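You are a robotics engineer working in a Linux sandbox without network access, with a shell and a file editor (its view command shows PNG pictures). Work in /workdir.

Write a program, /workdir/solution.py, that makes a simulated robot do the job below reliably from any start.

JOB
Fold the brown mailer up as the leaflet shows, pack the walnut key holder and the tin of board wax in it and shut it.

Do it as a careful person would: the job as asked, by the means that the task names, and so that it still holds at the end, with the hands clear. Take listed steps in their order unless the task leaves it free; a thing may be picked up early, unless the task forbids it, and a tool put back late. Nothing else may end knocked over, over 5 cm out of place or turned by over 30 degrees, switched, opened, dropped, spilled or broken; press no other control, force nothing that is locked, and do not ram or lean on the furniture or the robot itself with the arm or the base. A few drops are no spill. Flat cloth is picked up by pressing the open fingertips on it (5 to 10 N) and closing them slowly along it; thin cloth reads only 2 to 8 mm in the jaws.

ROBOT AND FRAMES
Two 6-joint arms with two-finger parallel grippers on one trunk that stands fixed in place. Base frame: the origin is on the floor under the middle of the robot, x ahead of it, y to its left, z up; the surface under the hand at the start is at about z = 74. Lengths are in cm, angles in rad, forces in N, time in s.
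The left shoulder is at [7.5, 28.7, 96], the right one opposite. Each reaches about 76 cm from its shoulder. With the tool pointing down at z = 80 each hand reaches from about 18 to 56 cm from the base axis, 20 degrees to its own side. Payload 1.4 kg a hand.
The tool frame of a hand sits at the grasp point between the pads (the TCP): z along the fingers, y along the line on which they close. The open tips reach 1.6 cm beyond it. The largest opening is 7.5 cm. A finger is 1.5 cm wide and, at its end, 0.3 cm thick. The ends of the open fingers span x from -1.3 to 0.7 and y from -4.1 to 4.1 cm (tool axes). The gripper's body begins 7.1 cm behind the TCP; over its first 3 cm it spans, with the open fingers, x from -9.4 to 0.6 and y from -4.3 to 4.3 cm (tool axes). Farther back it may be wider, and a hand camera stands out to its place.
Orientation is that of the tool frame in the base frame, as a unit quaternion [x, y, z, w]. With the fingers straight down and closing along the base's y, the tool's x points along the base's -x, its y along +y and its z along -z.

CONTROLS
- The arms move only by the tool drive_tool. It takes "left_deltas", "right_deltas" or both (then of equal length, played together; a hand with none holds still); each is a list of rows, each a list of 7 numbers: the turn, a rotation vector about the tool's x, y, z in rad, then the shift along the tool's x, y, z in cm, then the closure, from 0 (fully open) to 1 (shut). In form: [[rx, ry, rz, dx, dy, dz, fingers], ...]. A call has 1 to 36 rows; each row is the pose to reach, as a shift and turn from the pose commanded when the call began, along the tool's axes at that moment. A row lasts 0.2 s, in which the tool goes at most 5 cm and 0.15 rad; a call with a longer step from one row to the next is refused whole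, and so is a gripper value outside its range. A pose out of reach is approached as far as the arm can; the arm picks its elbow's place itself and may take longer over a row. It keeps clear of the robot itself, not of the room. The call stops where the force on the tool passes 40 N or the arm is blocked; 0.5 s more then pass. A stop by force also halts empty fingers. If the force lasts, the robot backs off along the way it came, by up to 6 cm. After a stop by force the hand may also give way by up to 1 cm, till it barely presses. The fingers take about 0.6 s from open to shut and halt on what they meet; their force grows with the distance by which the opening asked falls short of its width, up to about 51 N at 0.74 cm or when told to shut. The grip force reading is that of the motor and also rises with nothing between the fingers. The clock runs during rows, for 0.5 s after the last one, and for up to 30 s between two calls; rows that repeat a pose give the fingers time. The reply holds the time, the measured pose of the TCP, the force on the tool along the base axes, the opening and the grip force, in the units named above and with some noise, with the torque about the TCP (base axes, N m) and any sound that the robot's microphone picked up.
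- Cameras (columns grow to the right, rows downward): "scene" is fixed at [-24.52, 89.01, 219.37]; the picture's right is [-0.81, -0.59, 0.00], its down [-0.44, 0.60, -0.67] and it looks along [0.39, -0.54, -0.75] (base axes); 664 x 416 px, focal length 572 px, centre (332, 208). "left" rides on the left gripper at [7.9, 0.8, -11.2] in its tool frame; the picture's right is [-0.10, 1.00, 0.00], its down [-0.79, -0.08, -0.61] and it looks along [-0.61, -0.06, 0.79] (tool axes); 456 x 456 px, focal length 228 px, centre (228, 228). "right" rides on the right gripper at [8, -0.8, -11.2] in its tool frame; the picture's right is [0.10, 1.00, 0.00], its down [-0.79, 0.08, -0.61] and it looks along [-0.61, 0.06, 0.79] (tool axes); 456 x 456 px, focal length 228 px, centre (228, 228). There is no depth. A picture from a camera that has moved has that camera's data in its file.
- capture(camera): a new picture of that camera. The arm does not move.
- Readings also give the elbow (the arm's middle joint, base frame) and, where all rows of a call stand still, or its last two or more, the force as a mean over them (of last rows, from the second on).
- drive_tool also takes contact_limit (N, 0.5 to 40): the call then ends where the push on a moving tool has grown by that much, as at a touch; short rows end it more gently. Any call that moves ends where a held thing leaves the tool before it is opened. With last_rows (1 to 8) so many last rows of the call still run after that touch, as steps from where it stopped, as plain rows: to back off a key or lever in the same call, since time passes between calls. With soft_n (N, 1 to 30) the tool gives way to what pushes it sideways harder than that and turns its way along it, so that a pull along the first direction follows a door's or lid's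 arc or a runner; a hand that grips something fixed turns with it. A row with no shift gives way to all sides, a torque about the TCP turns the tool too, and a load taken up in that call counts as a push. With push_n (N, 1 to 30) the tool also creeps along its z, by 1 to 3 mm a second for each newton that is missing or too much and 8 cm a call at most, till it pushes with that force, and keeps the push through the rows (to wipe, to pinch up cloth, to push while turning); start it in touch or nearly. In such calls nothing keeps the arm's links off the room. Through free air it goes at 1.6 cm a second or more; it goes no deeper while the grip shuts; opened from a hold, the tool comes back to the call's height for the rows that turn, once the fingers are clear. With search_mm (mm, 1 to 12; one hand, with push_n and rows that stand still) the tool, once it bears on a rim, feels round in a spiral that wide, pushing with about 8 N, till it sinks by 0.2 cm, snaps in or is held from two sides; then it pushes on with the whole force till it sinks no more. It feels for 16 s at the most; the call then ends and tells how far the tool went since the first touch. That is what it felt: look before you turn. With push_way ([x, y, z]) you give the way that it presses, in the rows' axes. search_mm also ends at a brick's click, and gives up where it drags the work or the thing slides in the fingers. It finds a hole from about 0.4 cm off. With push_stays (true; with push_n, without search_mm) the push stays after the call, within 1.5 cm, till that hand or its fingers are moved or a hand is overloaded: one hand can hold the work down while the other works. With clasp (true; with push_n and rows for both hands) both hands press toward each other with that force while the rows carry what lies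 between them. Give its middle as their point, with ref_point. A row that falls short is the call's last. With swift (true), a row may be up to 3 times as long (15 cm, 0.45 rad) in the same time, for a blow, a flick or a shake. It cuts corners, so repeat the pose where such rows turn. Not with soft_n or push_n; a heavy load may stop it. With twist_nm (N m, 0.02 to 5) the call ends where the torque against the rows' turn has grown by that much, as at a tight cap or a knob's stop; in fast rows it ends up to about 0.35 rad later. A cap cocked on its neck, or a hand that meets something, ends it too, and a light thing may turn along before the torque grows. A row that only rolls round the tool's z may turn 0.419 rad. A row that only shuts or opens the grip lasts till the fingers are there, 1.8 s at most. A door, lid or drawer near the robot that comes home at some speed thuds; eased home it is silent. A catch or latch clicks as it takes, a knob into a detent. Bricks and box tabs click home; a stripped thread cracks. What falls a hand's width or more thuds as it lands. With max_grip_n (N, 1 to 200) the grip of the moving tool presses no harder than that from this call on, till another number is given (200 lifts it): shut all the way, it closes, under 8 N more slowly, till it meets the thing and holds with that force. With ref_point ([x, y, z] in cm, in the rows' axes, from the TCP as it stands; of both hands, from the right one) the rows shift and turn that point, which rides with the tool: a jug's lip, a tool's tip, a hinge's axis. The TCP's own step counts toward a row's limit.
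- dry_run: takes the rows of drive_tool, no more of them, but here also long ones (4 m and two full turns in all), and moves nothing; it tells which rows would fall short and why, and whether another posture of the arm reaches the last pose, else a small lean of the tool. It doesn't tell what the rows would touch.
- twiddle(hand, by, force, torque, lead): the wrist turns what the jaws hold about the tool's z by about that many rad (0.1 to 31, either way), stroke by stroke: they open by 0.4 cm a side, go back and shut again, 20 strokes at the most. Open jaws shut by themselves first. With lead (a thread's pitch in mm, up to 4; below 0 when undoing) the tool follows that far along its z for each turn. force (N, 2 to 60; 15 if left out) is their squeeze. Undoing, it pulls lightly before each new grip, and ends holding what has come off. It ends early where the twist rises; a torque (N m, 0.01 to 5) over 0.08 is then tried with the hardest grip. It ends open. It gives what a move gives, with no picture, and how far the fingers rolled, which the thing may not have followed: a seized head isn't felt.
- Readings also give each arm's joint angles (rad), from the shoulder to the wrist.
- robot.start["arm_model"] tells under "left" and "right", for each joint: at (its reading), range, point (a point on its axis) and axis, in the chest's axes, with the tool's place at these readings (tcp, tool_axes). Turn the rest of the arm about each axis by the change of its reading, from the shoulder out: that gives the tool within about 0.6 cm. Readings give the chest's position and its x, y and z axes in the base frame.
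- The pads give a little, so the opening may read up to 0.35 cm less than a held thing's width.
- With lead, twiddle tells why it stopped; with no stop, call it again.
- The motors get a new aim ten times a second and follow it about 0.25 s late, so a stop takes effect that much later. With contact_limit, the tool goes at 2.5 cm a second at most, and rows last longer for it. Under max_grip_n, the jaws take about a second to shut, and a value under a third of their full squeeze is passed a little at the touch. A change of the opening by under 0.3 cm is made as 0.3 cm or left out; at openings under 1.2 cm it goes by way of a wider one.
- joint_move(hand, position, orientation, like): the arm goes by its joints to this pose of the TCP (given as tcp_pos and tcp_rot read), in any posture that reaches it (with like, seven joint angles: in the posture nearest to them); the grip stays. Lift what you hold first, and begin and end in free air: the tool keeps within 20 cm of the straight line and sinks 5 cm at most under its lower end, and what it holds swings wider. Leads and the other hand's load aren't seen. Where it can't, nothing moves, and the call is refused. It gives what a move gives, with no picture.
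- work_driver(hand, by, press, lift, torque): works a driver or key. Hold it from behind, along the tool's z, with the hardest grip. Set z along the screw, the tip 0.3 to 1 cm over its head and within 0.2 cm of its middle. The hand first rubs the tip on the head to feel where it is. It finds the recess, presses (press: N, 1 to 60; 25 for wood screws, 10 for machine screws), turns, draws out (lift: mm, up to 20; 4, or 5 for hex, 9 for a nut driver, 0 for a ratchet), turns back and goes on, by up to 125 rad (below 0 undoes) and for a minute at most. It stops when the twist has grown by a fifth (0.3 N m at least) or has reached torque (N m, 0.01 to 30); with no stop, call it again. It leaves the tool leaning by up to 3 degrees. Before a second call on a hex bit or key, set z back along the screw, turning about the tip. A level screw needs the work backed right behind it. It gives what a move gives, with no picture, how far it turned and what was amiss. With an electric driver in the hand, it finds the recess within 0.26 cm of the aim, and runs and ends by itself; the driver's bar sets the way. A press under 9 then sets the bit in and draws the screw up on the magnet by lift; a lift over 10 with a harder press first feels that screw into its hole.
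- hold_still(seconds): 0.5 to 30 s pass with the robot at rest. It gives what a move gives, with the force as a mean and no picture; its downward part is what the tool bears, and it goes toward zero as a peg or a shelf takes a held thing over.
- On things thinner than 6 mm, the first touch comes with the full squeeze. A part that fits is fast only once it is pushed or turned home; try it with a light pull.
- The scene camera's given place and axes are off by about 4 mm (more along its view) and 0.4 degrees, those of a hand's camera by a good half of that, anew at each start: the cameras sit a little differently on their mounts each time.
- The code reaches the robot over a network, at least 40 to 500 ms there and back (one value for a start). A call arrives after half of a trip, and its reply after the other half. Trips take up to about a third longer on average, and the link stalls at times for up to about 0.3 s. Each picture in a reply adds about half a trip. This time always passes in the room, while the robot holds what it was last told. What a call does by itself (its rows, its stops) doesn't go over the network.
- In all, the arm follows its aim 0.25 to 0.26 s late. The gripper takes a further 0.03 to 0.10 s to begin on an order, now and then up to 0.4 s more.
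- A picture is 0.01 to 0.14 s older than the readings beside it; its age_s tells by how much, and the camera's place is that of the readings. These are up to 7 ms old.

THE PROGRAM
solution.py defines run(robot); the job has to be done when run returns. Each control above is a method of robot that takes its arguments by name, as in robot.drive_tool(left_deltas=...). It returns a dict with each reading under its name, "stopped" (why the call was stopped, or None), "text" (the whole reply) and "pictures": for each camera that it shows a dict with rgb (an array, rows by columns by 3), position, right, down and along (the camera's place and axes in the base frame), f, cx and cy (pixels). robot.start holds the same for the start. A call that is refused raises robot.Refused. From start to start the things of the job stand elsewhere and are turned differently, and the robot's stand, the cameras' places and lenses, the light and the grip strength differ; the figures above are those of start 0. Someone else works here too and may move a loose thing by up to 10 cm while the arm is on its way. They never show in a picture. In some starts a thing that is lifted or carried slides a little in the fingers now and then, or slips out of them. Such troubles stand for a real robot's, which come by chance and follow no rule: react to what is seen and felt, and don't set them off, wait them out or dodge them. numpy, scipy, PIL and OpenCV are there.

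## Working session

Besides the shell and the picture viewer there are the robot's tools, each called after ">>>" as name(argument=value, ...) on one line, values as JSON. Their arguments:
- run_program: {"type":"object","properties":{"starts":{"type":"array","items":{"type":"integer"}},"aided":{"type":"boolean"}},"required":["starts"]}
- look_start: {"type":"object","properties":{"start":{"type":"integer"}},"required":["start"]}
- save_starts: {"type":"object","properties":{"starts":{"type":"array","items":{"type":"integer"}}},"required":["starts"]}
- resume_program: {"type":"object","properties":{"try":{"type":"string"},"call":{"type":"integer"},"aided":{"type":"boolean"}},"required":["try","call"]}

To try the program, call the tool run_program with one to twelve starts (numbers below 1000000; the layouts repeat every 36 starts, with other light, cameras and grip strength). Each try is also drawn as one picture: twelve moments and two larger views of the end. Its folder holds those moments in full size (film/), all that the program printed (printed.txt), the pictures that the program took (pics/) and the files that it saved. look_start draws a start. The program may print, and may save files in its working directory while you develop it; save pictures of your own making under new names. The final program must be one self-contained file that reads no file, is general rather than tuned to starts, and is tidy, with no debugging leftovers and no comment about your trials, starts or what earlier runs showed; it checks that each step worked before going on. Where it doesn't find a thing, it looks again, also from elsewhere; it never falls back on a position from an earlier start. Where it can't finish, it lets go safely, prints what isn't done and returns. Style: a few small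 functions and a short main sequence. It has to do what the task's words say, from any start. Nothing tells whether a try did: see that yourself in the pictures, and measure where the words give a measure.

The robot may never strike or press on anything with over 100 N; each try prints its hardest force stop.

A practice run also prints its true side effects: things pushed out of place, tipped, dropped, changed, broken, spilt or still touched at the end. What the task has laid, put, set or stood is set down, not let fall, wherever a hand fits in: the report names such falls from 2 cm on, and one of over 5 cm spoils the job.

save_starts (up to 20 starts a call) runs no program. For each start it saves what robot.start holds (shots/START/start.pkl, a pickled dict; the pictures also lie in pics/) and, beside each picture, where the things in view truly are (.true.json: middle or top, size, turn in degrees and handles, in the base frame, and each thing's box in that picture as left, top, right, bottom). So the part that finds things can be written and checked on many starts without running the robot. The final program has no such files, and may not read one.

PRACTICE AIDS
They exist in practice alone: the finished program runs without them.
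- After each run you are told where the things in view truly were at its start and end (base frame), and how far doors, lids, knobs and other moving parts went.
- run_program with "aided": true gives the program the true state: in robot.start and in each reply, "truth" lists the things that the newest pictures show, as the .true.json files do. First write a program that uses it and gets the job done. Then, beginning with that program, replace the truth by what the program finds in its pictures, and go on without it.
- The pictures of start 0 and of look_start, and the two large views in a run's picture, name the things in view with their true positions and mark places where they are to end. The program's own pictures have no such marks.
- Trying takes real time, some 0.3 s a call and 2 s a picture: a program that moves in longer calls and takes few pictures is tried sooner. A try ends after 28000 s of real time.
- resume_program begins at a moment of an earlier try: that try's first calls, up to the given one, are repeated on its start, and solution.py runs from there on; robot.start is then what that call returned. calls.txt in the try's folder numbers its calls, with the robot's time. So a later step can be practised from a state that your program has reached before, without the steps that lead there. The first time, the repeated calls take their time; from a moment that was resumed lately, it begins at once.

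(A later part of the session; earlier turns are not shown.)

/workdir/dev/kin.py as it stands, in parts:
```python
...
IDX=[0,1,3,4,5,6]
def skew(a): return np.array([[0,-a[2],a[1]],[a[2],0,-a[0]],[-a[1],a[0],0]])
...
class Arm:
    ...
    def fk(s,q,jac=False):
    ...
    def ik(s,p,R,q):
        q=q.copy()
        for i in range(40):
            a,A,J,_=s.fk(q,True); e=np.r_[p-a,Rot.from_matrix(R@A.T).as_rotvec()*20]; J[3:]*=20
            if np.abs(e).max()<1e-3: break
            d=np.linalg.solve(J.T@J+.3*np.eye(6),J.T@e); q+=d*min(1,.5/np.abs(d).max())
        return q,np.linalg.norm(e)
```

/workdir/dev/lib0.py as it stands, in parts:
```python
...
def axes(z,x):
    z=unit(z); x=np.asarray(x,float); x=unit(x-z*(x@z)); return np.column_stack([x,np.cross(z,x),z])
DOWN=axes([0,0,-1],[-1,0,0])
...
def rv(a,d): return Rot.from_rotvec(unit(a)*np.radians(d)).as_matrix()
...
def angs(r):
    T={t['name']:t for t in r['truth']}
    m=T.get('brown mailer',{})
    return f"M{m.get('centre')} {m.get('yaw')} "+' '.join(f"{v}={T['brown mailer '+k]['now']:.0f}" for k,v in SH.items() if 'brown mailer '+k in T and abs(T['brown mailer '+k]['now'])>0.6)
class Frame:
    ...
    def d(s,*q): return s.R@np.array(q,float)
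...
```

```bash
cd /workdir; for r in 014 015 016; do echo "== $r"; sed -n '/^def run/,$p' runs/${r}_*/solution.py; tail -25 runs/${r}_*/printed.txt | cut -c1-220; done; cat dev/leaf.py | head -20
```

```text
== 014
def run(robot):
    b=Bot(robot); M=Frame(robot.start)
    def look(tag,t,h='right',cam='right'):
        r=robot.capture(camera=cam); p,R=b.pose(h)
        print(tag,'tip',M.R.T@(p+R@t-M.o),'F',(M.R.T@b.last[h+'_wrist_force']).round(1),angs(r))
    RL=axes(M.d(.3,0,-1),M.d(0,-1,0))
    b.go(left=[tip(M.p(-7,3,12),RL)+(1,),tip(M.p(-7,3,2),RL)+(1,)],right=[tip(M.p(20,-10,12),DOWN)+(0,)])
    b.go(left=[tip(M.p(-7,3,-2.2),RL)],v=1); b.show('left')
    RR=axes(M.d(0,.25,-1),M.d(1,0,0)); t=(0,-3.75,1.6)
    if (M.R.T@RR[:,1])[1]<0: t=(0,3.75,1.6)
    u=5
    b.go(right=[tip(M.p(u,-12.8,8),RR,t)+(0,),tip(M.p(u,-12.8,1.5),RR,t)])
    b.go(right=[tip(M.p(u,-12.8,-.2),RR,t)],v=.5); look('dn',t)
    b.go(right=[tip(M.p(u,-10.7,.1),RR,t)],v=.5); look('in',t)
    b.go(right=[tip(M.p(u,-5.9-4.8*np.cos(a),4.8*np.sin(a)+.3),RR,t) for a in np.radians(np.arange(0,50,5))],v=.3); look('up',t)
    RR=axes(M.d(0,.8,-1),M.d(1,0,0))
    for v in (-8,-7,-6,-5,-4,-3,-2):
        b.go(right=[tip(M.p(u,v,3),RR,t)],v=.7); look(f'v{v}',t)
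        b.go(right=[tip(M.p(u,v-4,2),RR,t)],v=1); look(f'  rel',t)
    robot.hold_still(seconds=10); look('10s',t)
    robot.hold_still(seconds=30); look('40s',t)
 left t 3.9 p [46.16  9.09 75.82] err [ 0.25 -0.17  2.49] rerr [-0.27 -0.47 -0.35] F [-1.6, 2.6, 7.6] w 0.0 q [0.34 0.92 0.   1.44 0.61 1.32 0.59]
dn tip [  4.84 -12.65   0.31] F [0.8 1.3 1. ] M[44.8, 1.3, 74.1] -76.0 
in tip [  5.29 -11.65   0.24] F [ 0.7 -2.5  1.7] M[44.9, 1.2, 74.1] -76.0 
up tip [ 5.15 -9.9   2.73] F [ 1.7 -2.1 -1. ] M[45.0, 1.2, 74.1] -75.0 
v-8 tip [ 5.23 -8.27  2.37] F [-2.   2.  -1.4] M[45.0, 1.2, 74.1] -75.0 
  rel tip [  5.17 -12.15   1.51] F [-1.3  2.4 -0.4] M[45.0, 1.2, 74.1] -75.0 
v-7 tip [ 4.96 -7.11  3.24] F [ 1.2 -3.2  0.5] M[45.0, 1.2, 74.1] -75.0 
  rel tip [  5.35 -11.21   1.49] F [-0.9  1.4 -0.6] M[45.0, 1.2, 74.1] -75.0 
v-6 tip [ 4.98 -6.08  3.15] F [ 1.  -2.1 -0.2] M[45.0, 1.2, 74.1] -75.0 
  rel tip [  5.15 -10.2    1.41] F [-2.1  2.  -2.1] M[45.0, 1.2, 74.1] -75.0 
v-5 tip [ 4.92 -4.97  3.37] F [ 0.4 -2.9  0.9] M[45.0, 1.2, 74.1] -75.0 
  rel tip [ 5.25 -9.24  1.38] F [-0.7  1.7  0.1] M[45.0, 1.2, 74.1] -75.0 
v-4 tip [ 4.97 -3.94  3.42] F [-0.  -2.3  0.8] M[45.0, 1.2, 74.1] -75.0 
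  rel tip [ 5.19 -8.25  1.55] F [ 0.2  1.7 -0.1] M[45.0, 1.2, 74.1] -75.0 
v-3 tip [ 5.   -3.06  3.37] F [ 1.7 -2.8  0.3] M[45.0, 1.2, 74.1] -75.0 
  rel tip [ 5.15 -7.3   1.5 ] F [-0.9  1.7 -0.2] M[45.0, 1.2, 74.1] -75.0 
v-2 tip [ 5.06 -2.06  3.46] F [ 1.7 -2.7  0.8] M[45.0, 1.2, 74.1] -75.0 
  rel tip [ 5.19 -6.19  1.39] F [-0.5  2.8 -1.8] M[45.0, 1.2, 74.1] -75.0 
10s tip [ 5.19 -6.19  1.39] F [-0.5  2.8 -1.8] M[45.0, 1.2, 74.1] -75.0 
40s tip [ 5.19 -6.19  1.39] F [-0.5  2.8 -1.8] M[45.0, 1.2, 74.1] -75.0 
== 015
def run(robot):
    b=Bot(robot); M=Frame(robot.start)
    def look(tag,t,h='right',cam='right'):
        r=robot.capture(camera=cam); p,R=b.pose(h)
        print(tag,'tip',M.R.T@(p+R@t-M.o),'F',(M.R.T@b.last[h+'_wrist_force']).round(1),angs(r))
    RL=axes(M.d(.4,0,-1),M.d(-1,0,0))
    b.go(left=[tip(M.p(-2,8,10),RL)+(0,),tip(M.p(-2,8,2),RL)],right=[tip(M.p(20,-10,12),DOWN)+(0,)])
    b.go(left=[tip(M.p(-2,8,-4.2),RL)],v=1); b.show('left')
    RR=axes(M.d(0,.35,-1),M.d(1,0,0)); t=(0,-3.75,1.6)
    if (M.R.T@RR[:,1])[1]<0: t=(0,3.75,1.6)
    u=3
    b.go(right=[tip(M.p(u,-12.7,8),RR,t)+(0,),tip(M.p(u,-12.7,1.5),RR,t)])
    b.go(right=[tip(M.p(u,-12.7,-.2),RR,t)],v=.5); look('dn',t)
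    b.go(right=[tip(M.p(u,-9.7,-.1),RR,t)],v=.5); look('in',t)
    for a0 in (0,20,40):
        b.go(right=[tip(M.p(u,-5.9-3.9*np.cos(a)+.5*np.sin(a),4.8*np.sin(a)+.3),RR,t) for a in np.radians(np.arange(a0+5,a0+21,5))],v=.3); look('up',t)
    RR=axes(M.d(0,.8,-1),M.d(1,0,0))
    for v in (-7,-6,-5,-4,-3,-2):
        b.go(right=[tip(M.p(u,v,3),RR,t)],v=.7); look(f'v{v}',t)
        b.go(right=[tip(M.p(u,v-4,2),RR,t)],v=1); look(f'  rel',t)
    robot.hold_still(seconds=30); look('30s',t)
 left t 5.1 p [52.22  5.61 75.99] err [ 0.29 -0.14  4.7 ] rerr [-0.93 -0.23  0.41] F [-2.9, 3.6, 13.7] w 7.51 q [ 0.45  1.06  0.    1.1   0.72  1.27 -0.83]
dn tip [  2.7  -12.6    0.32] F [-0.2  0.   3. ] M[44.8, 1.3, 74.1] -76.0 
in tip [  3.19 -11.59   0.33] F [ 1.3 -4.8  3.1] M[45.0, 1.2, 74.2] -76.0 
up tip [  3.48 -11.17   0.86] F [ 0.3 -0.3 -0.4] M[45.1, 1.2, 74.1] -75.0 F=1
up tip [ 2.78 -9.18  2.48] F [-0.7 -0.3 -2.5] M[45.1, 1.2, 74.1] -75.0 F=1
up tip [ 2.91 -7.97  3.72] F [ 1.2 -2.2 -0.7] M[45.1, 1.2, 74.1] -75.0 F=1
v-7 tip [ 3.2  -7.29  2.42] F [-2.3  2.6 -1.2] M[45.1, 1.2, 74.1] -75.0 F=1
  rel tip [  3.38 -11.15   1.46] F [-1.5  3.  -2.4] M[45.1, 1.2, 74.1] -75.0 F=1
v-6 tip [ 2.97 -6.07  3.23] F [ 0.8 -2.2  0.5] M[45.1, 1.2, 74.1] -75.0 F=1
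  rel tip [  3.17 -10.25   1.32] F [-1.5  1.4 -1.8] M[45.1, 1.2, 74.1] -75.0 F=1
v-5 tip [ 2.86 -4.95  3.39] F [ 0.7 -3.1  0.9] M[45.1, 1.2, 74.1] -75.0 F=1
  rel tip [ 3.32 -9.24  1.35] F [-0.8  1.6 -0.8] M[45.1, 1.2, 74.1] -75.0 F=1
v-4 tip [ 2.94 -3.97  3.45] F [ 0.4 -2.8  0.9] M[45.1, 1.2, 74.1] -75.0 F=1
  rel tip [ 3.2  -8.22  1.53] F [-1.6  4.2 -2.1] M[45.1, 1.2, 74.1] -75.0 F=1
v-3 tip [ 3.   -3.13  3.4 ] F [ 1.7 -2.7  0.1] M[45.1, 1.2, 74.1] -75.0 F=1
  rel tip [ 3.18 -7.28  1.5 ] F [-1.4  2.  -1.5] M[45.1, 1.2, 74.1] -75.0 F=1
v-2 tip [ 3.07 -2.46  3.31] F [ 3.  -5.1  1.5] M[45.1, 1.2, 74.1] -75.0 F=1
  rel tip [ 3.15 -6.22  1.41] F [-0.7  2.9 -1.8] M[45.1, 1.2, 74.1] -75.0 F=1
30s tip [ 3.15 -6.22  1.41] F [-0.7  2.9 -1.8] M[45.1, 1.1, 74.1] -75.0 F=1
== 016
def run(robot):
    b=Bot(robot); M=Frame(robot.start)
    def look(tag,t,h='right',cam='right'):
        r=robot.capture(camera=cam); p,R=b.pose(h)
        print(tag,'tip',M.R.T@(p+R@t-M.o),'F',(M.R.T@b.last[h+'_wrist_force']).round(1),angs(r)[26:])
    RL=axes(M.d(.4,0,-1),M.d(0,-1,0))
    b.go(left=[tip(M.p(-6,-3,12),RL)+(1,),tip(M.p(-6,-3,2),RL)+(1,)],right=[tip(M.p(25,0,15),DOWN)+(0,)])
    b.go(left=[tip(M.p(-6,-3,-3.2),RL)],v=1)
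    RR=axes(M.d(-.4,0,-1),M.d(0,-1,0)); t=(0,-3.75,1.6)
    v=-8.5
    b.go(right=[tip(M.p(15.6,v,5),RR,t),tip(M.p(15.6,v,1.5),RR,t)])
    b.go(right=[tip(M.p(15.6,v,-.4),RR,t)],v=.5)
    b.go(right=[tip(M.p(13.7,v,-.2),RR,t)],v=.5); look('in',t)
    for a0 in (0,20,40):
        b.go(right=[tip(M.p(9.5+4.2*np.cos(a),v,4.5*np.sin(a)+.3),RR,t) for a in np.radians(np.arange(a0+5,a0+21,5))],v=.3); look('up',t)
    RR=axes(M.d(-.8,0,-1),M.d(0,-1,0))
    for u in (11,10,9,8,7,6):
        b.go(right=[tip(M.p(u,v,3),RR,t)],v=.7); look(f'u{u}',t)
        b.go(right=[tip(M.p(u+5,v,2),RR,t)],v=1); look(f'  rel',t)
    robot.hold_still(seconds=30); look('30s',t)
in tip [14.98 -8.49 -0.13] F [ 5.5 -0.6  2.1] 
up tip [14.87 -8.6   1.07] F [ 2.7  2.7 -2.1] Fe=12
up tip [13.29 -8.6   2.6 ] F [-0.5 -0.8 -1. ] 
up tip [12.09 -8.72  3.65] F [ 0.1  0.1 -1.9] 
u11 tip [10.79 -8.24  3.4 ] F [0.1 0.5 2.8] 
  rel tip [15.83 -7.92  2.21] F [-1.  -0.7  0.7] 
u10 tip [10.22 -8.99  3.02] F [ 1.4 -0.1 -0.3] 
  rel tip [14.66 -7.94  2.18] F [-1.3 -1.2  0.2] 
u9 tip [ 9.22 -8.91  3.1 ] F [ 2.4 -3.   1.2] 
  rel tip [13.85 -7.88  2.23] F [-0.6  0.   1.3] 
u8 tip [ 8.25 -8.92  3.13] F [ 1.7 -2.1  0.9] 
  rel tip [12.76 -7.96  2.13] F [-1.2  0.2  1. ] 
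u7 tip [ 7.16 -8.97  3.07] F [0.6 0.2 0.1] 
  rel tip [11.74 -8.06  1.99] F [-0.9  0.4 -0.5] 
u6 tip [ 6.23 -8.94  3.12] F [ 1.8 -0.7  1. ] 
  rel tip [10.82 -8.19  1.92] F [-1.2 -0.3 -0.3] 
30s tip [10.82 -8.19  1.92] F [-1.2 -0.3 -0.3] 
import pickle,numpy as np,cv2
st=pickle.load(open('shots/29/start.pkl','rb'))
im=st['pictures']['scene']['rgb'][:,:,::-1].copy()
cv2.imwrite('view/a.png',cv2.resize(im[110:400,370:],None,fx=4,fy=4,interpolation=cv2.INTER_CUBIC))
```

```bash
cd /workdir; cat > dev/lib1.py <<'EOF'
KP=np.array([80,80,80,10,10,10.])*100   # N cm / rad
LAG=np.array([.004,.014,.008,.01,.009,.008])
class Hand:
    def __init__(s,start,h):
        s.h=h; s.arm=Arm(start,h); s.read(start)
        s.cmd=(s.p.copy(),s.R.copy()); s.aim=(s.p.copy(),s.R.copy(),np.zeros(3),np.zeros(3)); s.qa=s.q.copy(); s.play=np.zeros(6); s.bias=np.zeros(6)
        s.g=float(np.clip(1-s.w/7.5,0,1))
    def read(s,r):
        h=s.h; s.p=np.array(r[h+'_tcp_pos']); s.R=Rot.from_quat(r[h+'_tcp_rot']).as_matrix(); s.q=np.array(r[h+'_joint angles'])[IDX]; s.w=r[h+'_grip_width']; s.F=np.array(r[h+'_wrist_force'])
    def rows(s,wps,v,w):
        """wp: dict(p,R,g,F,t): p is place of tool point t"""
        p,R,F,t=s.aim; g=s.g; out=[]
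        for wp in wps:
            t2=np.array(wp.get('t',t),float); p=p+R@(t2-t); t=t2
            p2=np.array(wp.get('p',p),float); R2=wp.get('R',R); F2=np.array(wp.get('F',(0,0,0)),float); g=wp.get('g',g)
            r=Rot.from_matrix(R.T@R2).as_rotvec()
            n=int(max(wp.get('n',1),np.ceil((np.linalg.norm(p2-p)+np.linalg.norm(r)*np.linalg.norm(t)+np.linalg.norm(F2-F)*.3)/v),np.ceil(np.linalg.norm(r)/w)))
            for i in range(1,n+1):
                k=i/n; Ri=R@Rot.from_rotvec(r*k).as_matrix(); pi=p+(p2-p)*k-Ri@t; Fi=F+(F2-F)*k
                q,e=s.arm.ik(pi,Ri,s.qa)
                if e>.05 or (q<s.arm.rng[:,0]).any() or (q>s.arm.rng[:,1]).any(): print('UNREACH',s.h,pi,e,q)
                s.play=np.clip(s.play+(q-s.qa)/.002,-1,1); s.qa=q
                J=s.arm.fk(q,True)[2]; tau=J.T@np.r_[Fi,np.cross(Ri@t,Fi)]
                qc=q+tau/KP+LAG*s.play*.8+s.bias
                out.append((*s.arm.fk(qc),g)); s.qc=qc
            p,R,F=p2,R2,F2
        s.aim=(p,R,F,t); s.g=g
        return out
    def tip(s,t=None): return s.p+s.R@(s.aim[3] if t is None else np.array(t))
    def force(s):
        J=s.arm.fk(s.q,True)[2]; J=J.copy(); r=s.R@s.aim[3]; Jt=J[:3]-skew(r)@J[3:]
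        W=1/(LAG*KP); return np.linalg.lstsq((Jt*W).T,(s.qc-s.bias-s.q)*KP*W,rcond=None)[0]
class Bot2:
    def __init__(s,robot):
        s.r=robot; s.last=robot.start; s.H={h:Hand(robot.start,h) for h in('left','right')}; s.L=s.H['left']; s.Rt=s.H['right']
    def go(s,left=None,right=None,v=3.5,w=.11,**kw):
        P={h:s.H[h].rows(x,v,w) for h,x in(('left',left),('right',right)) if x is not None}
        n=max(len(x) for x in P.values())
        for h in P: P[h]+= [P[h][-1]]*(n-len(P[h]))
        for i in range(0,n,36):
            a={}
            for h in P:
                p0,R0=s.H[h].cmd
                a[h+'_deltas']=[[*map(float,Rot.from_matrix(R0.T@R).as_rotvec()),*map(float,R0.T@(p-p0)),float(g)] for p,R,g in P[h][i:i+36]]
            s.last=s.r.drive_tool(**a,**kw)
            for h in s.H: s.H[h].read(s.last)
            for h in P: s.H[h].cmd=P[h][i:i+36][-1][:2]
            if 'out of reach' in s.last['text']: print([l for l in s.last['text'].split('\n') if 'out of reach' in l])
            if s.last['stopped']:
                print('STOP',s.last['stopped'])
                for h in P: H=s.H[h]; H.cmd=(H.p,H.R); H.aim=(H.tip(),H.R,np.zeros(3),H.aim[3]); H.qa=H.q
                break
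        return s.last
EOF
cat dev/lib0.py dev/kin.py dev/lib1.py > solution.py; cat >> solution.py <<'EOF'
def run(robot):
    b=Bot2(robot); M=Frame(robot.start)
    def look(tag,h='right',cam='right'):
        r=robot.capture(camera=cam); H=b.H[h]
        print(tag,'tip',M.R.T@(H.tip()-M.o),'F',(M.R.T@H.F).round(1),(M.R.T@H.force()).round(1),angs(r))
    RL=axes(M.d(.4,0,-1),M.d(-1,0,0))
    b.go(left=[dict(p=M.p(-4,8,10),R=RL,g=0,t=(0,0,1.6)),dict(p=M.p(-4,8,2))],right=[dict(p=M.p(20,-10,12),R=DOWN,g=0)])
    b.go(left=[dict(p=M.p(-4,8,0.3),F=(0,0,-16))],v=1)
    RR=axes(M.d(0,.45,-1),M.d(1,0,0)); t=(0,-3.75,1.6)
    if (M.R.T@RR[:,1])[1]<0: t=(0,3.75,1.6)
    u=3
    b.go(right=[dict(p=M.p(u,-12.7,8),R=RR,t=t),dict(p=M.p(u,-12.7,1.5))])
    b.go(right=[dict(p=M.p(u,-12.7,.1),F=(0,0,-1))],v=.5); look('dn')
    b.go(right=[dict(p=M.p(u,-12,.1),F=M.d(0,8,-.5))],v=.5); look('in')
    def arc(a):
        a=np.radians(a); r=M.d(0,-np.cos(a),np.sin(a)); n=M.d(0,np.sin(a),np.cos(a))
        return dict(p=M.p(u,-5.9,.15)+6.1*r,F=-8*r+2*n)
    for a0 in (0,15,30,45):
        b.go(right=[arc(a) for a in np.arange(a0+3,a0+16,3)],v=.3); look('up')
    RR=axes(M.d(0,.9,-1),M.d(1,0,0))
    for v in (-7,-6,-5,-4,-3,-2,-1):
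        b.go(right=[dict(p=M.p(u,v,3),R=RR)],v=.7); look(f'v{v}')
        b.go(right=[dict(p=M.p(u,v-4,2))],v=1); look(f'  rel')
    robot.hold_still(seconds=30); look('30s')
EOF
```

```text
(no output)
```

>>> run_program(starts=[9], aided=true)

```text
start 9: the program ran to its end; ended at 88 s after 45 calls; force stops 0; side effects: order box is still touched; order box back is still touched; picture: runs/018_start9/film.png
truly, at the start (base frame, cm): brown mailer middle [44.8, 1.3, 74.1], turned -76.0 degrees; walnut key holder middle [42.8, 35.0, 74.9], turned 156.0 degrees; brown mailer inside top [45.2, 1.4, 74.3], turned -76.0 degrees; tin of board wax middle [42.3, -29.7, 74.9], turned 151.0 degrees; brown mailer left front ear middle [33.3, 10.9, 74.1], turned to -0.0 degrees (shut 90.0, open 0.0); brown mailer right front ear middle [39.1, -12.6, 74.1], turned to -0.0 degrees (shut 90.0, open 0.0); brown mailer left outer wall middle [41.7, 13.9, 74.1], turned to -0.0 degrees (shut 90.0, open 0.0); brown mailer left wall top middle [40.9, 17.3, 74.1], turned to 0.0 degrees (shut 90.0, open 0.0); brown mailer left inner wall middle [40.1, 20.6, 74.1], turned to 0.0 degrees (shut 90.0, open 0.0); brown mailer front wall middle [36.1, -0.9, 74.1], turned to 0.0 degrees (shut 90.0, open 0.0); brown mailer right outer wall middle [48.0, -11.3, 74.1], turned to -0.0 degrees (shut 90.0, open 0.0); brown mailer right wall top middle [48.8, -14.7, 74.1], turned to 0.0 degrees (shut 90.0, open 0.0); brown mailer left back ear middle [50.6, 15.2, 74.1], turned to 0.0 degrees (shut 90.0, open 0.0); brown mailer right inner wall middle [49.6, -18.1, 74.1], turned to 0.0 degrees (shut 90.0, open 0.0); brown mailer back wall middle [53.6, 3.5, 74.1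], turned to -0.0 degrees (shut 90.0, open 0.0); brown mailer right back ear middle [56.4, -8.3, 74.1], turned to 0.0 degrees (shut 90.0, open 0.0)
truly, at the end (base frame, cm): brown mailer middle [44.9, 1.3, 74.2], turned -76.0 degrees; walnut key holder middle [42.8, 35.0, 74.9], turned 156.0 degrees; brown mailer inside top [45.2, 1.4, 74.3], turned -76.0 degrees; tin of board wax middle [42.3, -29.7, 74.9], turned 151.0 degrees; brown mailer back wall middle [53.7, 3.5, 74.1], turned to -0.0 degrees (shut 90.0, open 0.0); brown mailer left back ear middle [50.6, 15.2, 74.2], turned to 0.1 degrees (shut 90.0, open 0.0); brown mailer front wall middle [36.1, -0.9, 74.2], turned to -0.0 degrees (shut 90.0, open 0.0); brown mailer right front ear middle [39.1, -12.6, 74.2], turned to -0.0 degrees (shut 90.0, open 0.0); brown mailer left outer wall middle [41.7, 13.9, 74.1], turned to 0.0 degrees (shut 90.0, open 0.0); brown mailer right outer wall middle [48.0, -11.3, 74.2], turned to -0.0 degrees (shut 90.0, open 0.0); brown mailer lid middle [62.3, 5.6, 74.2], turned to 0.0 degrees (shut 90.0, open 0.0); brown mailer left lid wing middle [59.7, 16.3, 74.2], turned to 0.1 degrees (shut 90.0, open 0.0); brown mailer left wall top middle [40.9, 17.3, 74.2], turned to -0.0 degrees (shut 90.0, open 0.0); brown mailer right wall top middle [48.8, -14.7, 74.2], turned to -0.0 degrees (shut 90.0, open 0.0); brown mailer right back ear middle [56.4, -8.3, 74.2], turned to 0.0 degrees (shut 90.0, open 0.0); brown mailer left inner wall middle [40.1, 20.6, 74.2], turned to -0.0 degrees (shut 90.0, open 0.0)
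truly, parts that move: brown mailer left front ear turns from 90 (shut) to 0 (open) degrees: -0 at the start, -0 to -0 on the way, 0 at the end; brown mailer right front ear turns from 90 (shut) to 0 (open) degrees: -0 at the start, -0 to -0 on the way, -0 at the end; brown mailer left outer wall turns from 90 (shut) to 0 (open) degrees: -0 at the start, -0 to -0 on the way, 0 at the end; brown mailer left wall top turns from 90 (shut) to 0 (open) degrees: 0 at the start, 0 to 0 on the way, -0 at the end; brown mailer left inner wall turns from 90 (shut) to 0 (open) degrees: 0 at the start, 0 to 0 on the way, -0 at the end; brown mailer front wall turns from 90 (shut) to 0 (open) degrees: 0 at the start, 0 to 0 on the way, -0 at the end; brown mailer right outer wall turns from 90 (shut) to 0 (open) degrees: -0 at the start, -0 to -0 on the way, -0 at the end; brown mailer right wall top turns from 90 (shut) to 0 (open) degrees: 0 at the start, 0 to 0 on the way, -0 at the end
dn tip [  2.98 -12.89   0.34] F [ 1.1 -1.6  5.3] [ 0.3  1.8 -4.1] M[44.8, 1.3, 74.2] -76.0 
in tip [ 1.52 -7.05  2.5 ] F [-0.9 -0.2  0.8] [ 0.3  1.  -0.4] M[44.8, 1.3, 74.2] -76.0 
up tip [ 1.47 -6.29  4.33] F [-0.9  0.2 -1.3] [ 0.2 -0.6  1.2] M[44.8, 1.3, 74.2] -76.0 
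up tip [ 1.94 -6.5   5.04] F [ 0.3 -1.  -1.6] [-0.1 -0.8  1.2] M[44.8, 1.3, 74.2] -76.0 
up tip [ 2.08 -6.51  5.57] F [-1.3  0.7 -1.1] [-0.   0.1 -0.8] M[44.8, 1.3, 74.2] -76.0 
up tip [ 2.52 -6.81  5.2 ] F [ 2.1 -3.2 -0.5] [ 0.3 -0.4  0. ] M[44.8, 1.3, 74.2] -76.0 
v-7 tip [ 2.94 -7.05  3.1 ] F [-0.2 -0.1  1.2] [-0.1  0.5  0.9] M[44.8, 1.3, 74.2] -76.0 
  rel tip [  3.08 -11.14   1.82] F [-1.4  3.  -1.8] [-0.5 -0.7  2.5] M[44.8, 1.3, 74.2] -76.0 
v-6 tip [ 2.98 -6.13  3.03] F [ 2.2 -2.8  1.2] [ 0.5  1.5 -2.9] M[44.8, 1.3, 74.2] -76.0 
  rel tip [  3.1  -10.26   1.71] F [-1.4  2.2 -0.9] [-0.2 -0.6  1.9] M[44.8, 1.3, 74.2] -76.0 
v-5 tip [ 3.12 -5.04  2.91] F [ 1.5 -1.5 -0.4] [ 0.2  0.7 -1.7] M[44.8, 1.3, 74.2] -76.0 
  rel tip [ 3.19 -9.24  1.68] F [-1.1  2.6 -1.3] [-0.5 -1.8  3.5] M[44.8, 1.3, 74.2] -76.0 
v-4 tip [ 3.02 -4.17  3.04] F [ 0.7 -1.2  0.8] [ 0.4  1.2 -2.4] M[44.8, 1.3, 74.2] -76.0 
  rel tip [ 3.06 -8.28  1.6 ] F [-1.5  2.4 -0.7] [-0.2  0.1  1.1] M[44.8, 1.3, 74.2] -76.0 
v-3 tip [ 3.1  -3.02  2.91] F [ 2.8 -1.8 -0.2] [ 0.2  0.6 -1.7] M[44.8, 1.3, 74.2] -76.0 
  rel tip [ 3.17 -7.26  1.78] F [-0.9  2.8 -1.7] [-0.5 -0.6  2.2] M[44.8, 1.3, 74.2] -76.0 
v-2 tip [ 3.16 -2.94  2.51] F [ 2.4 -6.4  1.2] [ 0.6  3.8 -4.5] M[44.8, 1.3, 74.2] -76.0 
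  rel tip [ 3.12 -6.19  1.76] F [-1.5  1.9 -2.1] [-0.5 -0.6  2.3] M[44.8, 1.3, 74.2] -76.0 
v-1 tip [ 3.32 -2.81  2.05] F [ 3.2 -8.2  1.9] [ 0.8  4.9 -4.6] M[44.9, 1.3, 74.2] -76.0 
  rel tip [ 3.14 -5.25  1.73] F [-0.7  2.1 -1.4] [-0.3 -0.5  1.9] M[44.9, 1.3, 74.2] -76.0 
30s tip [ 3.14 -5.25  1.73] F [-0.7  2.1 -1.4] [-0.3 -0.5  1.9] M[44.9, 1.3, 74.2] -76.0
```

```bash
cd /workdir; cat dev/lib0.py dev/kin.py dev/lib1.py > solution.py; cat >> solution.py <<'EOF'
def run(robot):
    b=Bot2(robot); M=Frame(robot.start)
    def look(tag,h='right',cam='right'):
        r=robot.capture(camera=cam); H=b.H[h]
        print(tag,'tip',M.R.T@(H.tip()-M.o),'F',(M.R.T@H.force()).round(1),'w',H.w,angs(r)[26:])
    RL=axes(M.d(.4,0,-1),M.d(-1,0,0))
    b.go(left=[dict(p=M.p(-4,8,10),R=RL,g=0,t=(0,0,1.6)),dict(p=M.p(-4,8,2))],right=[dict(p=M.p(20,-10,12),R=DOWN,g=0)])
    b.go(left=[dict(p=M.p(-4,8,0.3),F=(0,0,-12))],v=1)
    RR=axes(M.d(0,.05,-1),M.d(1,0,0)); t=(0,3.75,1.6)
    if (M.R.T@RR[:,1])[1]<0: t=(0,-3.75,1.6)
    u=4
    b.go(right=[dict(p=M.p(u,-5.2,8),R=RR,t=t),dict(p=M.p(u,-5.2,1.5))])
    b.go(right=[dict(p=M.p(u,-5.2,.3),F=(0,0,-8))],v=.5); look('dn')
    b.go(right=[dict(g=1,F=(0,0,-8),n=8)],max_grip_n=6); look('pinch')
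    t=np.array(t); t[1]=np.sign(t[1])*b.Rt.w/2; b.Rt.aim=(b.Rt.aim[0]+RR@(t-b.Rt.aim[3]),RR,b.Rt.aim[2],t)
    for a in (5,10,20,30,40,50):
        b.go(right=[dict(R=rv(M.d(-1,0,0),a)@RR,F=(0,0,-8))],v=.3,w=.04); look(f'up{a}')
    b.go(right=[dict(g=0,F=(0,0,-2),n=4)]); look('open')
    b.go(right=[dict(p=M.p(u,0,8))]); look('away')
    RR=axes(M.d(0,.9,-1),M.d(1,0,0)); t=(0,0,1.6)
    b.go(right=[dict(p=M.p(u,-14,8),R=RR,t=t,g=1),dict(p=M.p(u,-14,.6))]); look('b')
    for v in (-9,-7,-6,-5,-4,-3,-2,-1):
        b.go(right=[dict(p=M.p(u,v,min(3,.6+(v+9)*.8)),R=RR)],v=.7); look(f'v{v}')
        b.go(right=[dict(p=M.p(u,v-4,1))],v=1); look(f'  rel')
    robot.hold_still(seconds=30); look('30s')
EOF
```

```text
(no output)
```

>>> run_program(starts=[9], aided=true)

```text
start 9: the program ran to its end; ended at 104 s after 59 calls; force stops 0; side effects: order box is still touched; order box back is still touched; picture: runs/019_start9/film.png
truly, at the start (base frame, cm): brown mailer middle [44.8, 1.3, 74.1], turned -76.0 degrees; walnut key holder middle [42.8, 35.0, 74.9], turned 156.0 degrees; brown mailer inside top [45.2, 1.4, 74.3], turned -76.0 degrees; tin of board wax middle [42.3, -29.7, 74.9], turned 151.0 degrees; brown mailer left front ear middle [33.3, 10.9, 74.1], turned to -0.0 degrees (shut 90.0, open 0.0); brown mailer right front ear middle [39.1, -12.6, 74.1], turned to -0.0 degrees (shut 90.0, open 0.0); brown mailer left outer wall middle [41.7, 13.9, 74.1], turned to -0.0 degrees (shut 90.0, open 0.0); brown mailer left wall top middle [40.9, 17.3, 74.1], turned to 0.0 degrees (shut 90.0, open 0.0); brown mailer left inner wall middle [40.1, 20.6, 74.1], turned to 0.0 degrees (shut 90.0, open 0.0); brown mailer front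 wall middle [36.1, -0.9, 74.1], turned to 0.0 degrees (shut 90.0, open 0.0); brown mailer right outer wall middle [48.0, -11.3, 74.1], turned to -0.0 degrees (shut 90.0, open 0.0); brown mailer right wall top middle [48.8, -14.7, 74.1], turned to 0.0 degrees (shut 90.0, open 0.0); brown mailer left back ear middle [50.6, 15.2, 74.1], turned to 0.0 degrees (shut 90.0, open 0.0); brown mailer right inner wall middle [49.6, -18.1, 74.1], turned to 0.0 degrees (shut 90.0, open 0.0); brown mailer back wall middle [53.6, 3.5, 74.1], turned to -0.0 degrees (shut 90.0, open 0.0); brown mailer right back ear middle [56.4, -8.3, 74.1], turned to 0.0 degrees (shut 90.0, open 0.0)
truly, at the end (base frame, cm): brown mailer middle [44.8, 1.2, 74.2], turned -76.0 degrees; walnut key holder middle [42.8, 35.0, 74.9], turned 156.0 degrees; brown mailer inside top [45.2, 1.3, 74.3], turned -76.0 degrees; tin of board wax middle [42.3, -29.7, 74.9], turned 151.0 degrees; brown mailer back wall middle [53.6, 3.4, 74.1], turned to -0.0 degrees (shut 90.0, open 0.0); brown mailer left back ear middle [50.6, 15.1, 74.2], turned to 0.1 degrees (shut 90.0, open 0.0); brown mailer front wall middle [36.1, -0.9, 74.2], turned to 0.0 degrees (shut 90.0, open 0.0); brown mailer left outer wall middle [41.7, 13.9, 74.1], turned to 0.0 degrees (shut 90.0, open 0.0); brown mailer lid middle [62.3, 5.5, 74.1], turned to 0.0 degrees (shut 90.0, open 0.0); brown mailer right front ear middle [39.1, -12.7, 74.2], turned to 0.0 degrees (shut 90.0, open 0.0); brown mailer left lid wing middle [59.7, 16.3, 74.2], turned to 0.1 degrees (shut 90.0, open 0.0); brown mailer left wall top middle [40.9, 17.3, 74.2], turned to -0.0 degrees (shut 90.0, open 0.0); brown mailer right outer wall middle [47.9, -11.4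, 74.2], turned to -0.0 degrees (shut 90.0, open 0.0); brown mailer left inner wall middle [40.1, 20.6, 74.2], turned to 0.0 degrees (shut 90.0, open 0.0); brown mailer right back ear middle [56.4, -8.4, 74.2], turned to 0.0 degrees (shut 90.0, open 0.0); brown mailer right wall top middle [48.8, -14.8, 74.2], turned to -0.0 degrees (shut 90.0, open 0.0)
truly, parts that move: brown mailer left front ear turns from 90 (shut) to 0 (open) degrees: -0 at the start, -0 to -0 on the way, 0 at the end; brown mailer right front ear turns from 90 (shut) to 0 (open) degrees: -0 at the start, -0 to -0 on the way, 0 at the end; brown mailer left outer wall turns from 90 (shut) to 0 (open) degrees: -0 at the start, -0 to -0 on the way, 0 at the end; brown mailer left wall top turns from 90 (shut) to 0 (open) degrees: 0 at the start, 0 to 0 on the way, -0 at the end; brown mailer left inner wall turns from 90 (shut) to 0 (open) degrees: 0 at the start, 0 to 0 on the way, 0 at the end; brown mailer front wall turns from 90 (shut) to 0 (open) degrees: 0 at the start, 0 to 13.7 on the way, 0 at the end; brown mailer right outer wall turns from 90 (shut) to 0 (open) degrees: -0 at the start, -0 to -0 on the way, -0 at the end; brown mailer right wall top turns from 90 (shut) to 0 (open) degrees: 0 at the start, 0 to 0 on the way, -0 at the end
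-06 [ 0.9   2.54 -1.72  1.7   1.99 -1.05]
UNREACH right [40.36 -3.93 77.19] 9.256860565729905e-06 [ 0.89  2.52 -1.69  1.69  1.98 -1.06]
UNREACH right [40.97 -3.78 77.44] 9.257506403900545e-06 [ 0.88  2.5  -1.67  1.68  1.98 -1.07]
UNREACH right [41.58 -3.63 77.69] 9.290185161351928e-06 [ 0.87  2.48 -1.65  1.68  1.97 -1.08]
UNREACH right [42.18 -3.48 77.94] 9.356642017605476e-06 [ 0.86  2.46 -1.62  1.67  1.97 -1.09]
UNREACH right [42.79 -3.32 78.19] 9.45898245656602e-06 [ 0.85  2.45 -1.6   1.66  1.96 -1.1 ]
v-2 tip [ 4.09 -5.88 10.87] F [ 14.7  59.8 -72.7] w 0.0 
UNREACH right [42.01 -3.52 77.79] 1.3733775631945295e-05 [ 0.86  2.47 -1.63  1.67  1.97 -1.09]
UNREACH right [41.24 -3.71 77.39] 1.3895602295609003e-05 [ 0.87  2.5  -1.66  1.67  1.97 -1.08]
UNREACH right [40.46 -3.9  76.99] 1.4121692713649016e-05 [ 0.89  2.53 -1.69  1.68  1.98 -1.06]
UNREACH right [39.68 -4.1  76.59] 1.4404693986583435e-05 [ 0.9   2.55 -1.72  1.69  1.99 -1.05]
UNREACH right [38.91 -4.29 76.19] 1.4738475496319744e-05 [ 0.91  2.58 -1.74  1.69  2.   -1.04]
  rel tip [ 4.46 -9.64  8.39] F [ 19.4  78.  -90.1] w 0.0 
UNREACH right [39.51 -4.14 76.44] 9.312787151745124e-06 [ 0.9   2.56 -1.72  1.69  1.99 -1.05]
UNREACH right [40.12 -3.99 76.69] 9.267998254023768e-06 [ 0.89  2.54 -1.7   1.68  1.99 -1.06]
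UNREACH right [40.73 -3.84 76.94] 9.253043750061666e-06 [ 0.88  2.52 -1.68  1.67  1.98 -1.07]
UNREACH right [41.33 -3.69 77.19] 9.269200301081918e-06 [ 0.87  2.5  -1.66  1.67  1.97 -1.08]
UNREACH right [41.94 -3.54 77.44] 9.318024111506416e-06 [ 0.86  2.48 -1.63  1.66  1.97 -1.09]
UNREACH right [42.55 -3.38 77.69] 9.401430080032851e-06 [ 0.85  2.47 -1.61  1.65  1.96 -1.09]
UNREACH right [43.15 -3.23 77.94] 9.521711852403069e-06 [ 0.84  2.45 -1.59  1.64  1.96 -1.1 ]
UNREACH right [43.76 -3.08 78.19] 9.68157786008206e-06 [ 0.83  2.43 -1.56  1.63  1.95 -1.11]
v-1 tip [ 4.23 -4.89 11.3 ] F [ 13.7  55.  -68. ] w 0.0 
UNREACH right [42.98 -3.28 77.79] 1.3710347719415677e-05 [ 0.84  2.45 -1.59  1.64  1.96 -1.1 ]
UNREACH right [42.21 -3.47 77.39] 1.3787972826387628e-05 [ 0.86  2.48 -1.62  1.65  1.97 -1.09]
UNREACH right [41.43 -3.66 76.99] 1.3938292810514805e-05 [ 0.87  2.51 -1.65  1.66  1.97 -1.08]
UNREACH right [40.65 -3.86 76.59] 1.4152362821092034e-05 [ 0.88  2.54 -1.68  1.66  1.98 -1.07]
UNREACH right [39.88 -4.05 76.19] 1.442250512123402e-05 [ 0.9   2.56 -1.71  1.67  1.99 -1.05]
  rel tip [ 4.3  -8.67  8.76] F [ 18.1  76.4 -88.3] w 0.0 
30s tip [ 4.3  -8.67  8.76] F [ 18.1  76.4 -88.3] w 0.0
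```

```bash
cd /workdir; grep -v UNREACH runs/019_start9/printed.txt | cut -c1-150 | head -16; grep -n UNREACH runs/019_start9/printed.txt | head -3; python3 - <<'EOF'
import pickle,numpy as np
st=pickle.load(open('shots/9/start.pkl','rb'))
for h in ('left','right'):
    m=st['arm_model'][h]
    for k in m: print(h,k,np.round(np.array(m[k]),3).tolist() if not isinstance(m[k],str) else m[k])
EOF
python3 dev/mp.py 019 right -r 0:9 -c 3 -s .8
```

```text
dn tip [ 4.04 -5.84  0.34] F [  0.3   1.6 -10.1] w 7.48 
pinch tip [ 4.06 -5.28  0.39] F [ 0.   0.7 -9.6] w 5.92 
up5 tip [ 4.25 -6.11  0.34] F [-0.1 -0.3 -9.1] w 5.92 =5
up10 tip [ 4.26 -6.04  0.36] F [-0.3 -0.5 -7.9] w 5.88 =10
['right hand out of reach, approached as far as the arm can: row 3 (row 3: the arm would meet the other arm; short by 0.3 cm and 0.035 rad)']
up20 tip [ 4.25 -5.98  0.36] F [-2.  -3.6  8.9] w 5.88 =14
['right hand out of reach, approached as far as the arm can: row 2 (row 2: the arm would meet the other arm; short by 0.5 cm and 0.052 rad)']
up30 tip [ 4.25 -6.    0.36] F [-7.9 -9.2 58.7] w 5.88 =14
up40 tip [ 4.33 -5.69  0.17] F [-13.   -8.7 132.8] w 4.52 
up50 tip [ 4.06 -4.95 -0.3 ] F [ -7.3 -10.9 136.8] w 0.85 
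open tip [ 4.51 -8.63  0.63] F [-11.9  12.9 154.2] w 7.51 
away tip [  8.29 -14.79   6.02] F [-37.9  68.1 206.2] w 7.51 
["right hand out of reach, approached as far as the arm can: row 15 (row 15: the arm would meet the robot's body; short by 0.4 cm and 0.052 rad)"]
b tip [  3.9  -17.2    6.44] F [ 23.6  84.1 -89. ] w 2.11 
v-9 tip [  4.25 -12.33   7.87] F [  21.6   95.6 -102.4] w 0.0 
  rel tip [  4.07 -16.41   6.8 ] F [ 23.5  76.9 -84.5] w 0.0 
7:UNREACH right [38.02 -4.51 76.97] 5.241217103350413e-05 [ 0.69  1.28  0.72  1.54  1.39 -1.16]
8:UNREACH right [38.11 -4.49 77.03] 0.0003195402743171058 [ 0.69  1.36  0.57  1.64  1.37 -1.17]
11:UNREACH right [38.2  -4.47 77.1 ] 0.036124223872032776 [ 0.68  1.53  0.24  1.84  1.36 -1.18]
left at [0.557, 0.297, 0.0, 1.587, 1.243, 1.561, 0.552]
left range [[-2.583, 3.019], [-1.536, 2.059], [0.0, 0.0], [0.035, 3.054], [-1.536, 1.536], [0.035, 3.107], [-2.059, 2.059]]
left point [[6.0, 30.0, -4.09], [7.7, 28.94, 0.0], [7.7, 28.94, 0.0], [14.24, 24.86, 25.25], [35.59, 11.55, 23.42], [39.04, 9.41, 16.08], [35.72, 11.44, 12.49]]
left axis [[0.0, 0.0, -1.0], [0.529, 0.849, 0.0], [0.0, 0.0, 0.0], [0.529, 0.849, 0.0], [0.529, 0.849, 0.0], [0.849, -0.529, 0.015], [-0.008, 0.016, 1.0]]
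9Traceback (most recent call last):
    return bound(*args, **kwds)
numpy._core._exceptions._UFuncOutputCastingError: Cannot cast ufunc 'multiply' output from dtype('float64') to dtype('bool') with casting rule 'same_kind'

During handling of the above exception, another exception occurred:

Traceback (most recent call last):
  File "<stdin>", line 5, in <module>
numpy._core._exceptions._UFuncOutputCastingError: Cannot cast ufunc 'multiply' output from dtype('float64') to dtype('bool') with casting rule 'same_kind'
```

View /workdir/view/a.png

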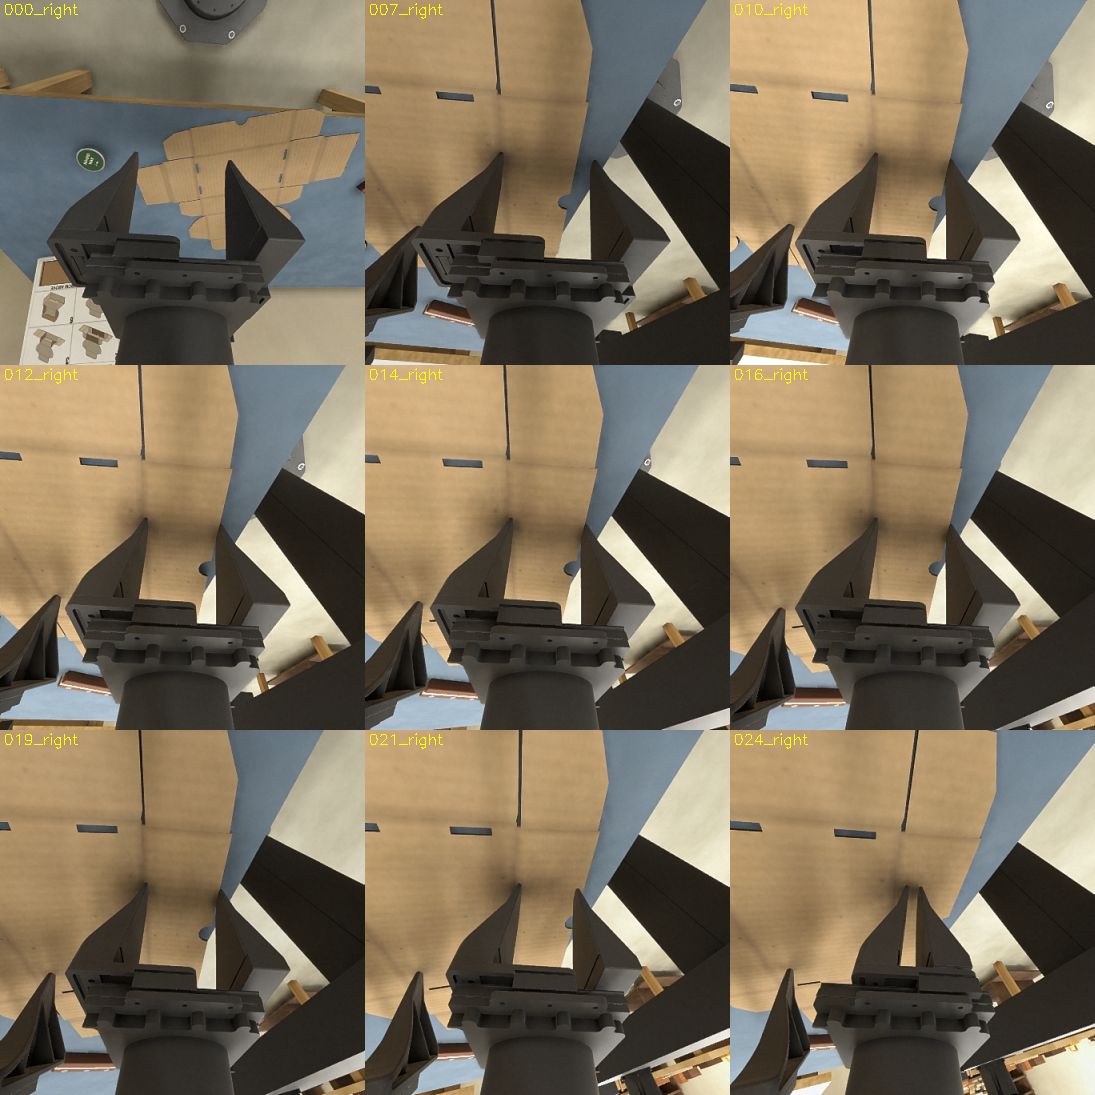

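```bash
cd /workdir; sed -i "s/if 'out of reach' in s.last\['text'\]: print(\[l for l in s.last\['text'\].split('\\\\n') if 'out of reach' in l\])/if 'out of reach' in s.last['text']: raise RuntimeError([l for l in s.last['text'].split('\\\\n') if 'out of reach' in l])/; s/: print('UNREACH',s.h,pi,e,q)/: raise RuntimeError(('UNREACH',s.h,pi,e,q))/" dev/lib1.py; grep -n "raise" dev/lib1.py | cut -c1-200
cat dev/lib0.py dev/kin.py dev/lib1.py > solution.py; cat >> solution.py <<'EOF'
def run(robot):
    b=Bot2(robot); M=Frame(robot.start)
    def look(tag,h='left',cam=None):
        r=robot.capture(camera=cam or h); H=b.H[h]
        print(tag,'tip',M.R.T@(H.tip()-M.o),'F',(M.R.T@H.force()).round(1),'w',H.w,angs(r)[26:])
    RR=axes(M.d(0,.05,-1),M.d(-1,0,0)); t=(0,3.75,1.6)
    if (M.R.T@RR[:,1])[1]<0: t=(0,-3.75,1.6)
    u=4
    b.go(left=[dict(p=M.p(u,-5.0,8),R=RR,t=t),dict(p=M.p(u,-5.0,1.5))])
    b.go(left=[dict(p=M.p(u,-5.0,.3),F=(0,0,-8))],v=.5); look('dn')
    b.go(left=[dict(g=1,F=(0,0,-8),n=8)],max_grip_n=6); look('pinch')
    H=b.L
    t=np.array(t); t[1]=np.sign(t[1])*H.w/2; H.aim=(H.aim[0]+RR@(t-H.aim[3]),RR,H.aim[2],t)
    for a in (10,20,30,40,50,60):
        b.go(left=[dict(R=rv(M.d(-1,0,0),a)@RR,F=(0,0,-8))],v=.3,w=.04); look(f'up{a}')
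    b.go(left=[dict(g=0,F=(0,0,-6),n=4)]); look('open')
    p=H.aim[0]
    b.go(left=[dict(p=p+[0,0,1]),dict(p=p+M.d(0,6,4))]); look('away')
    b.go(left=[dict(p=M.p(0,3,4),R=axes(M.d(0,-.7,-1),M.d(-1,0,0)),t=(0,0,1.6),g=1)]); look('away')
    b.go(left=[dict(p=M.p(0,3,.3),F=(0,0,-8))],v=1); look('away')
    RR=axes(M.d(0,1.2,-1),M.d(-1,0,0)); t=(0,0,1.6)
    b.go(right=[dict(p=M.p(u,-15,8),R=RR,t=t,g=1),dict(p=M.p(u,-15,.6))]); look('b','right')
    for v in (-9,-7,-6,-5,-4,-3,-2,-1):
        b.go(right=[dict(p=M.p(u,v,min(3,.6+(v+9)*.8)),R=RR)],v=.7); look(f'v{v}','right')
        b.go(right=[dict(p=M.p(u,v-5,1))],v=1); look(f'  rel','right')
    robot.hold_still(seconds=30); look('30s','right')
EOF
```

```text
21:                if e>.05 or (q<s.arm.rng[:,0]).any() or (q>s.arm.rng[:,1]).any(): raise RuntimeError(('UNREACH',s.h,pi,e,q))
48:            if 'out of reach' in s.last['text']: raise RuntimeError([l for l in s.last['text'].split('\n') if 'out of reach' in l])
```

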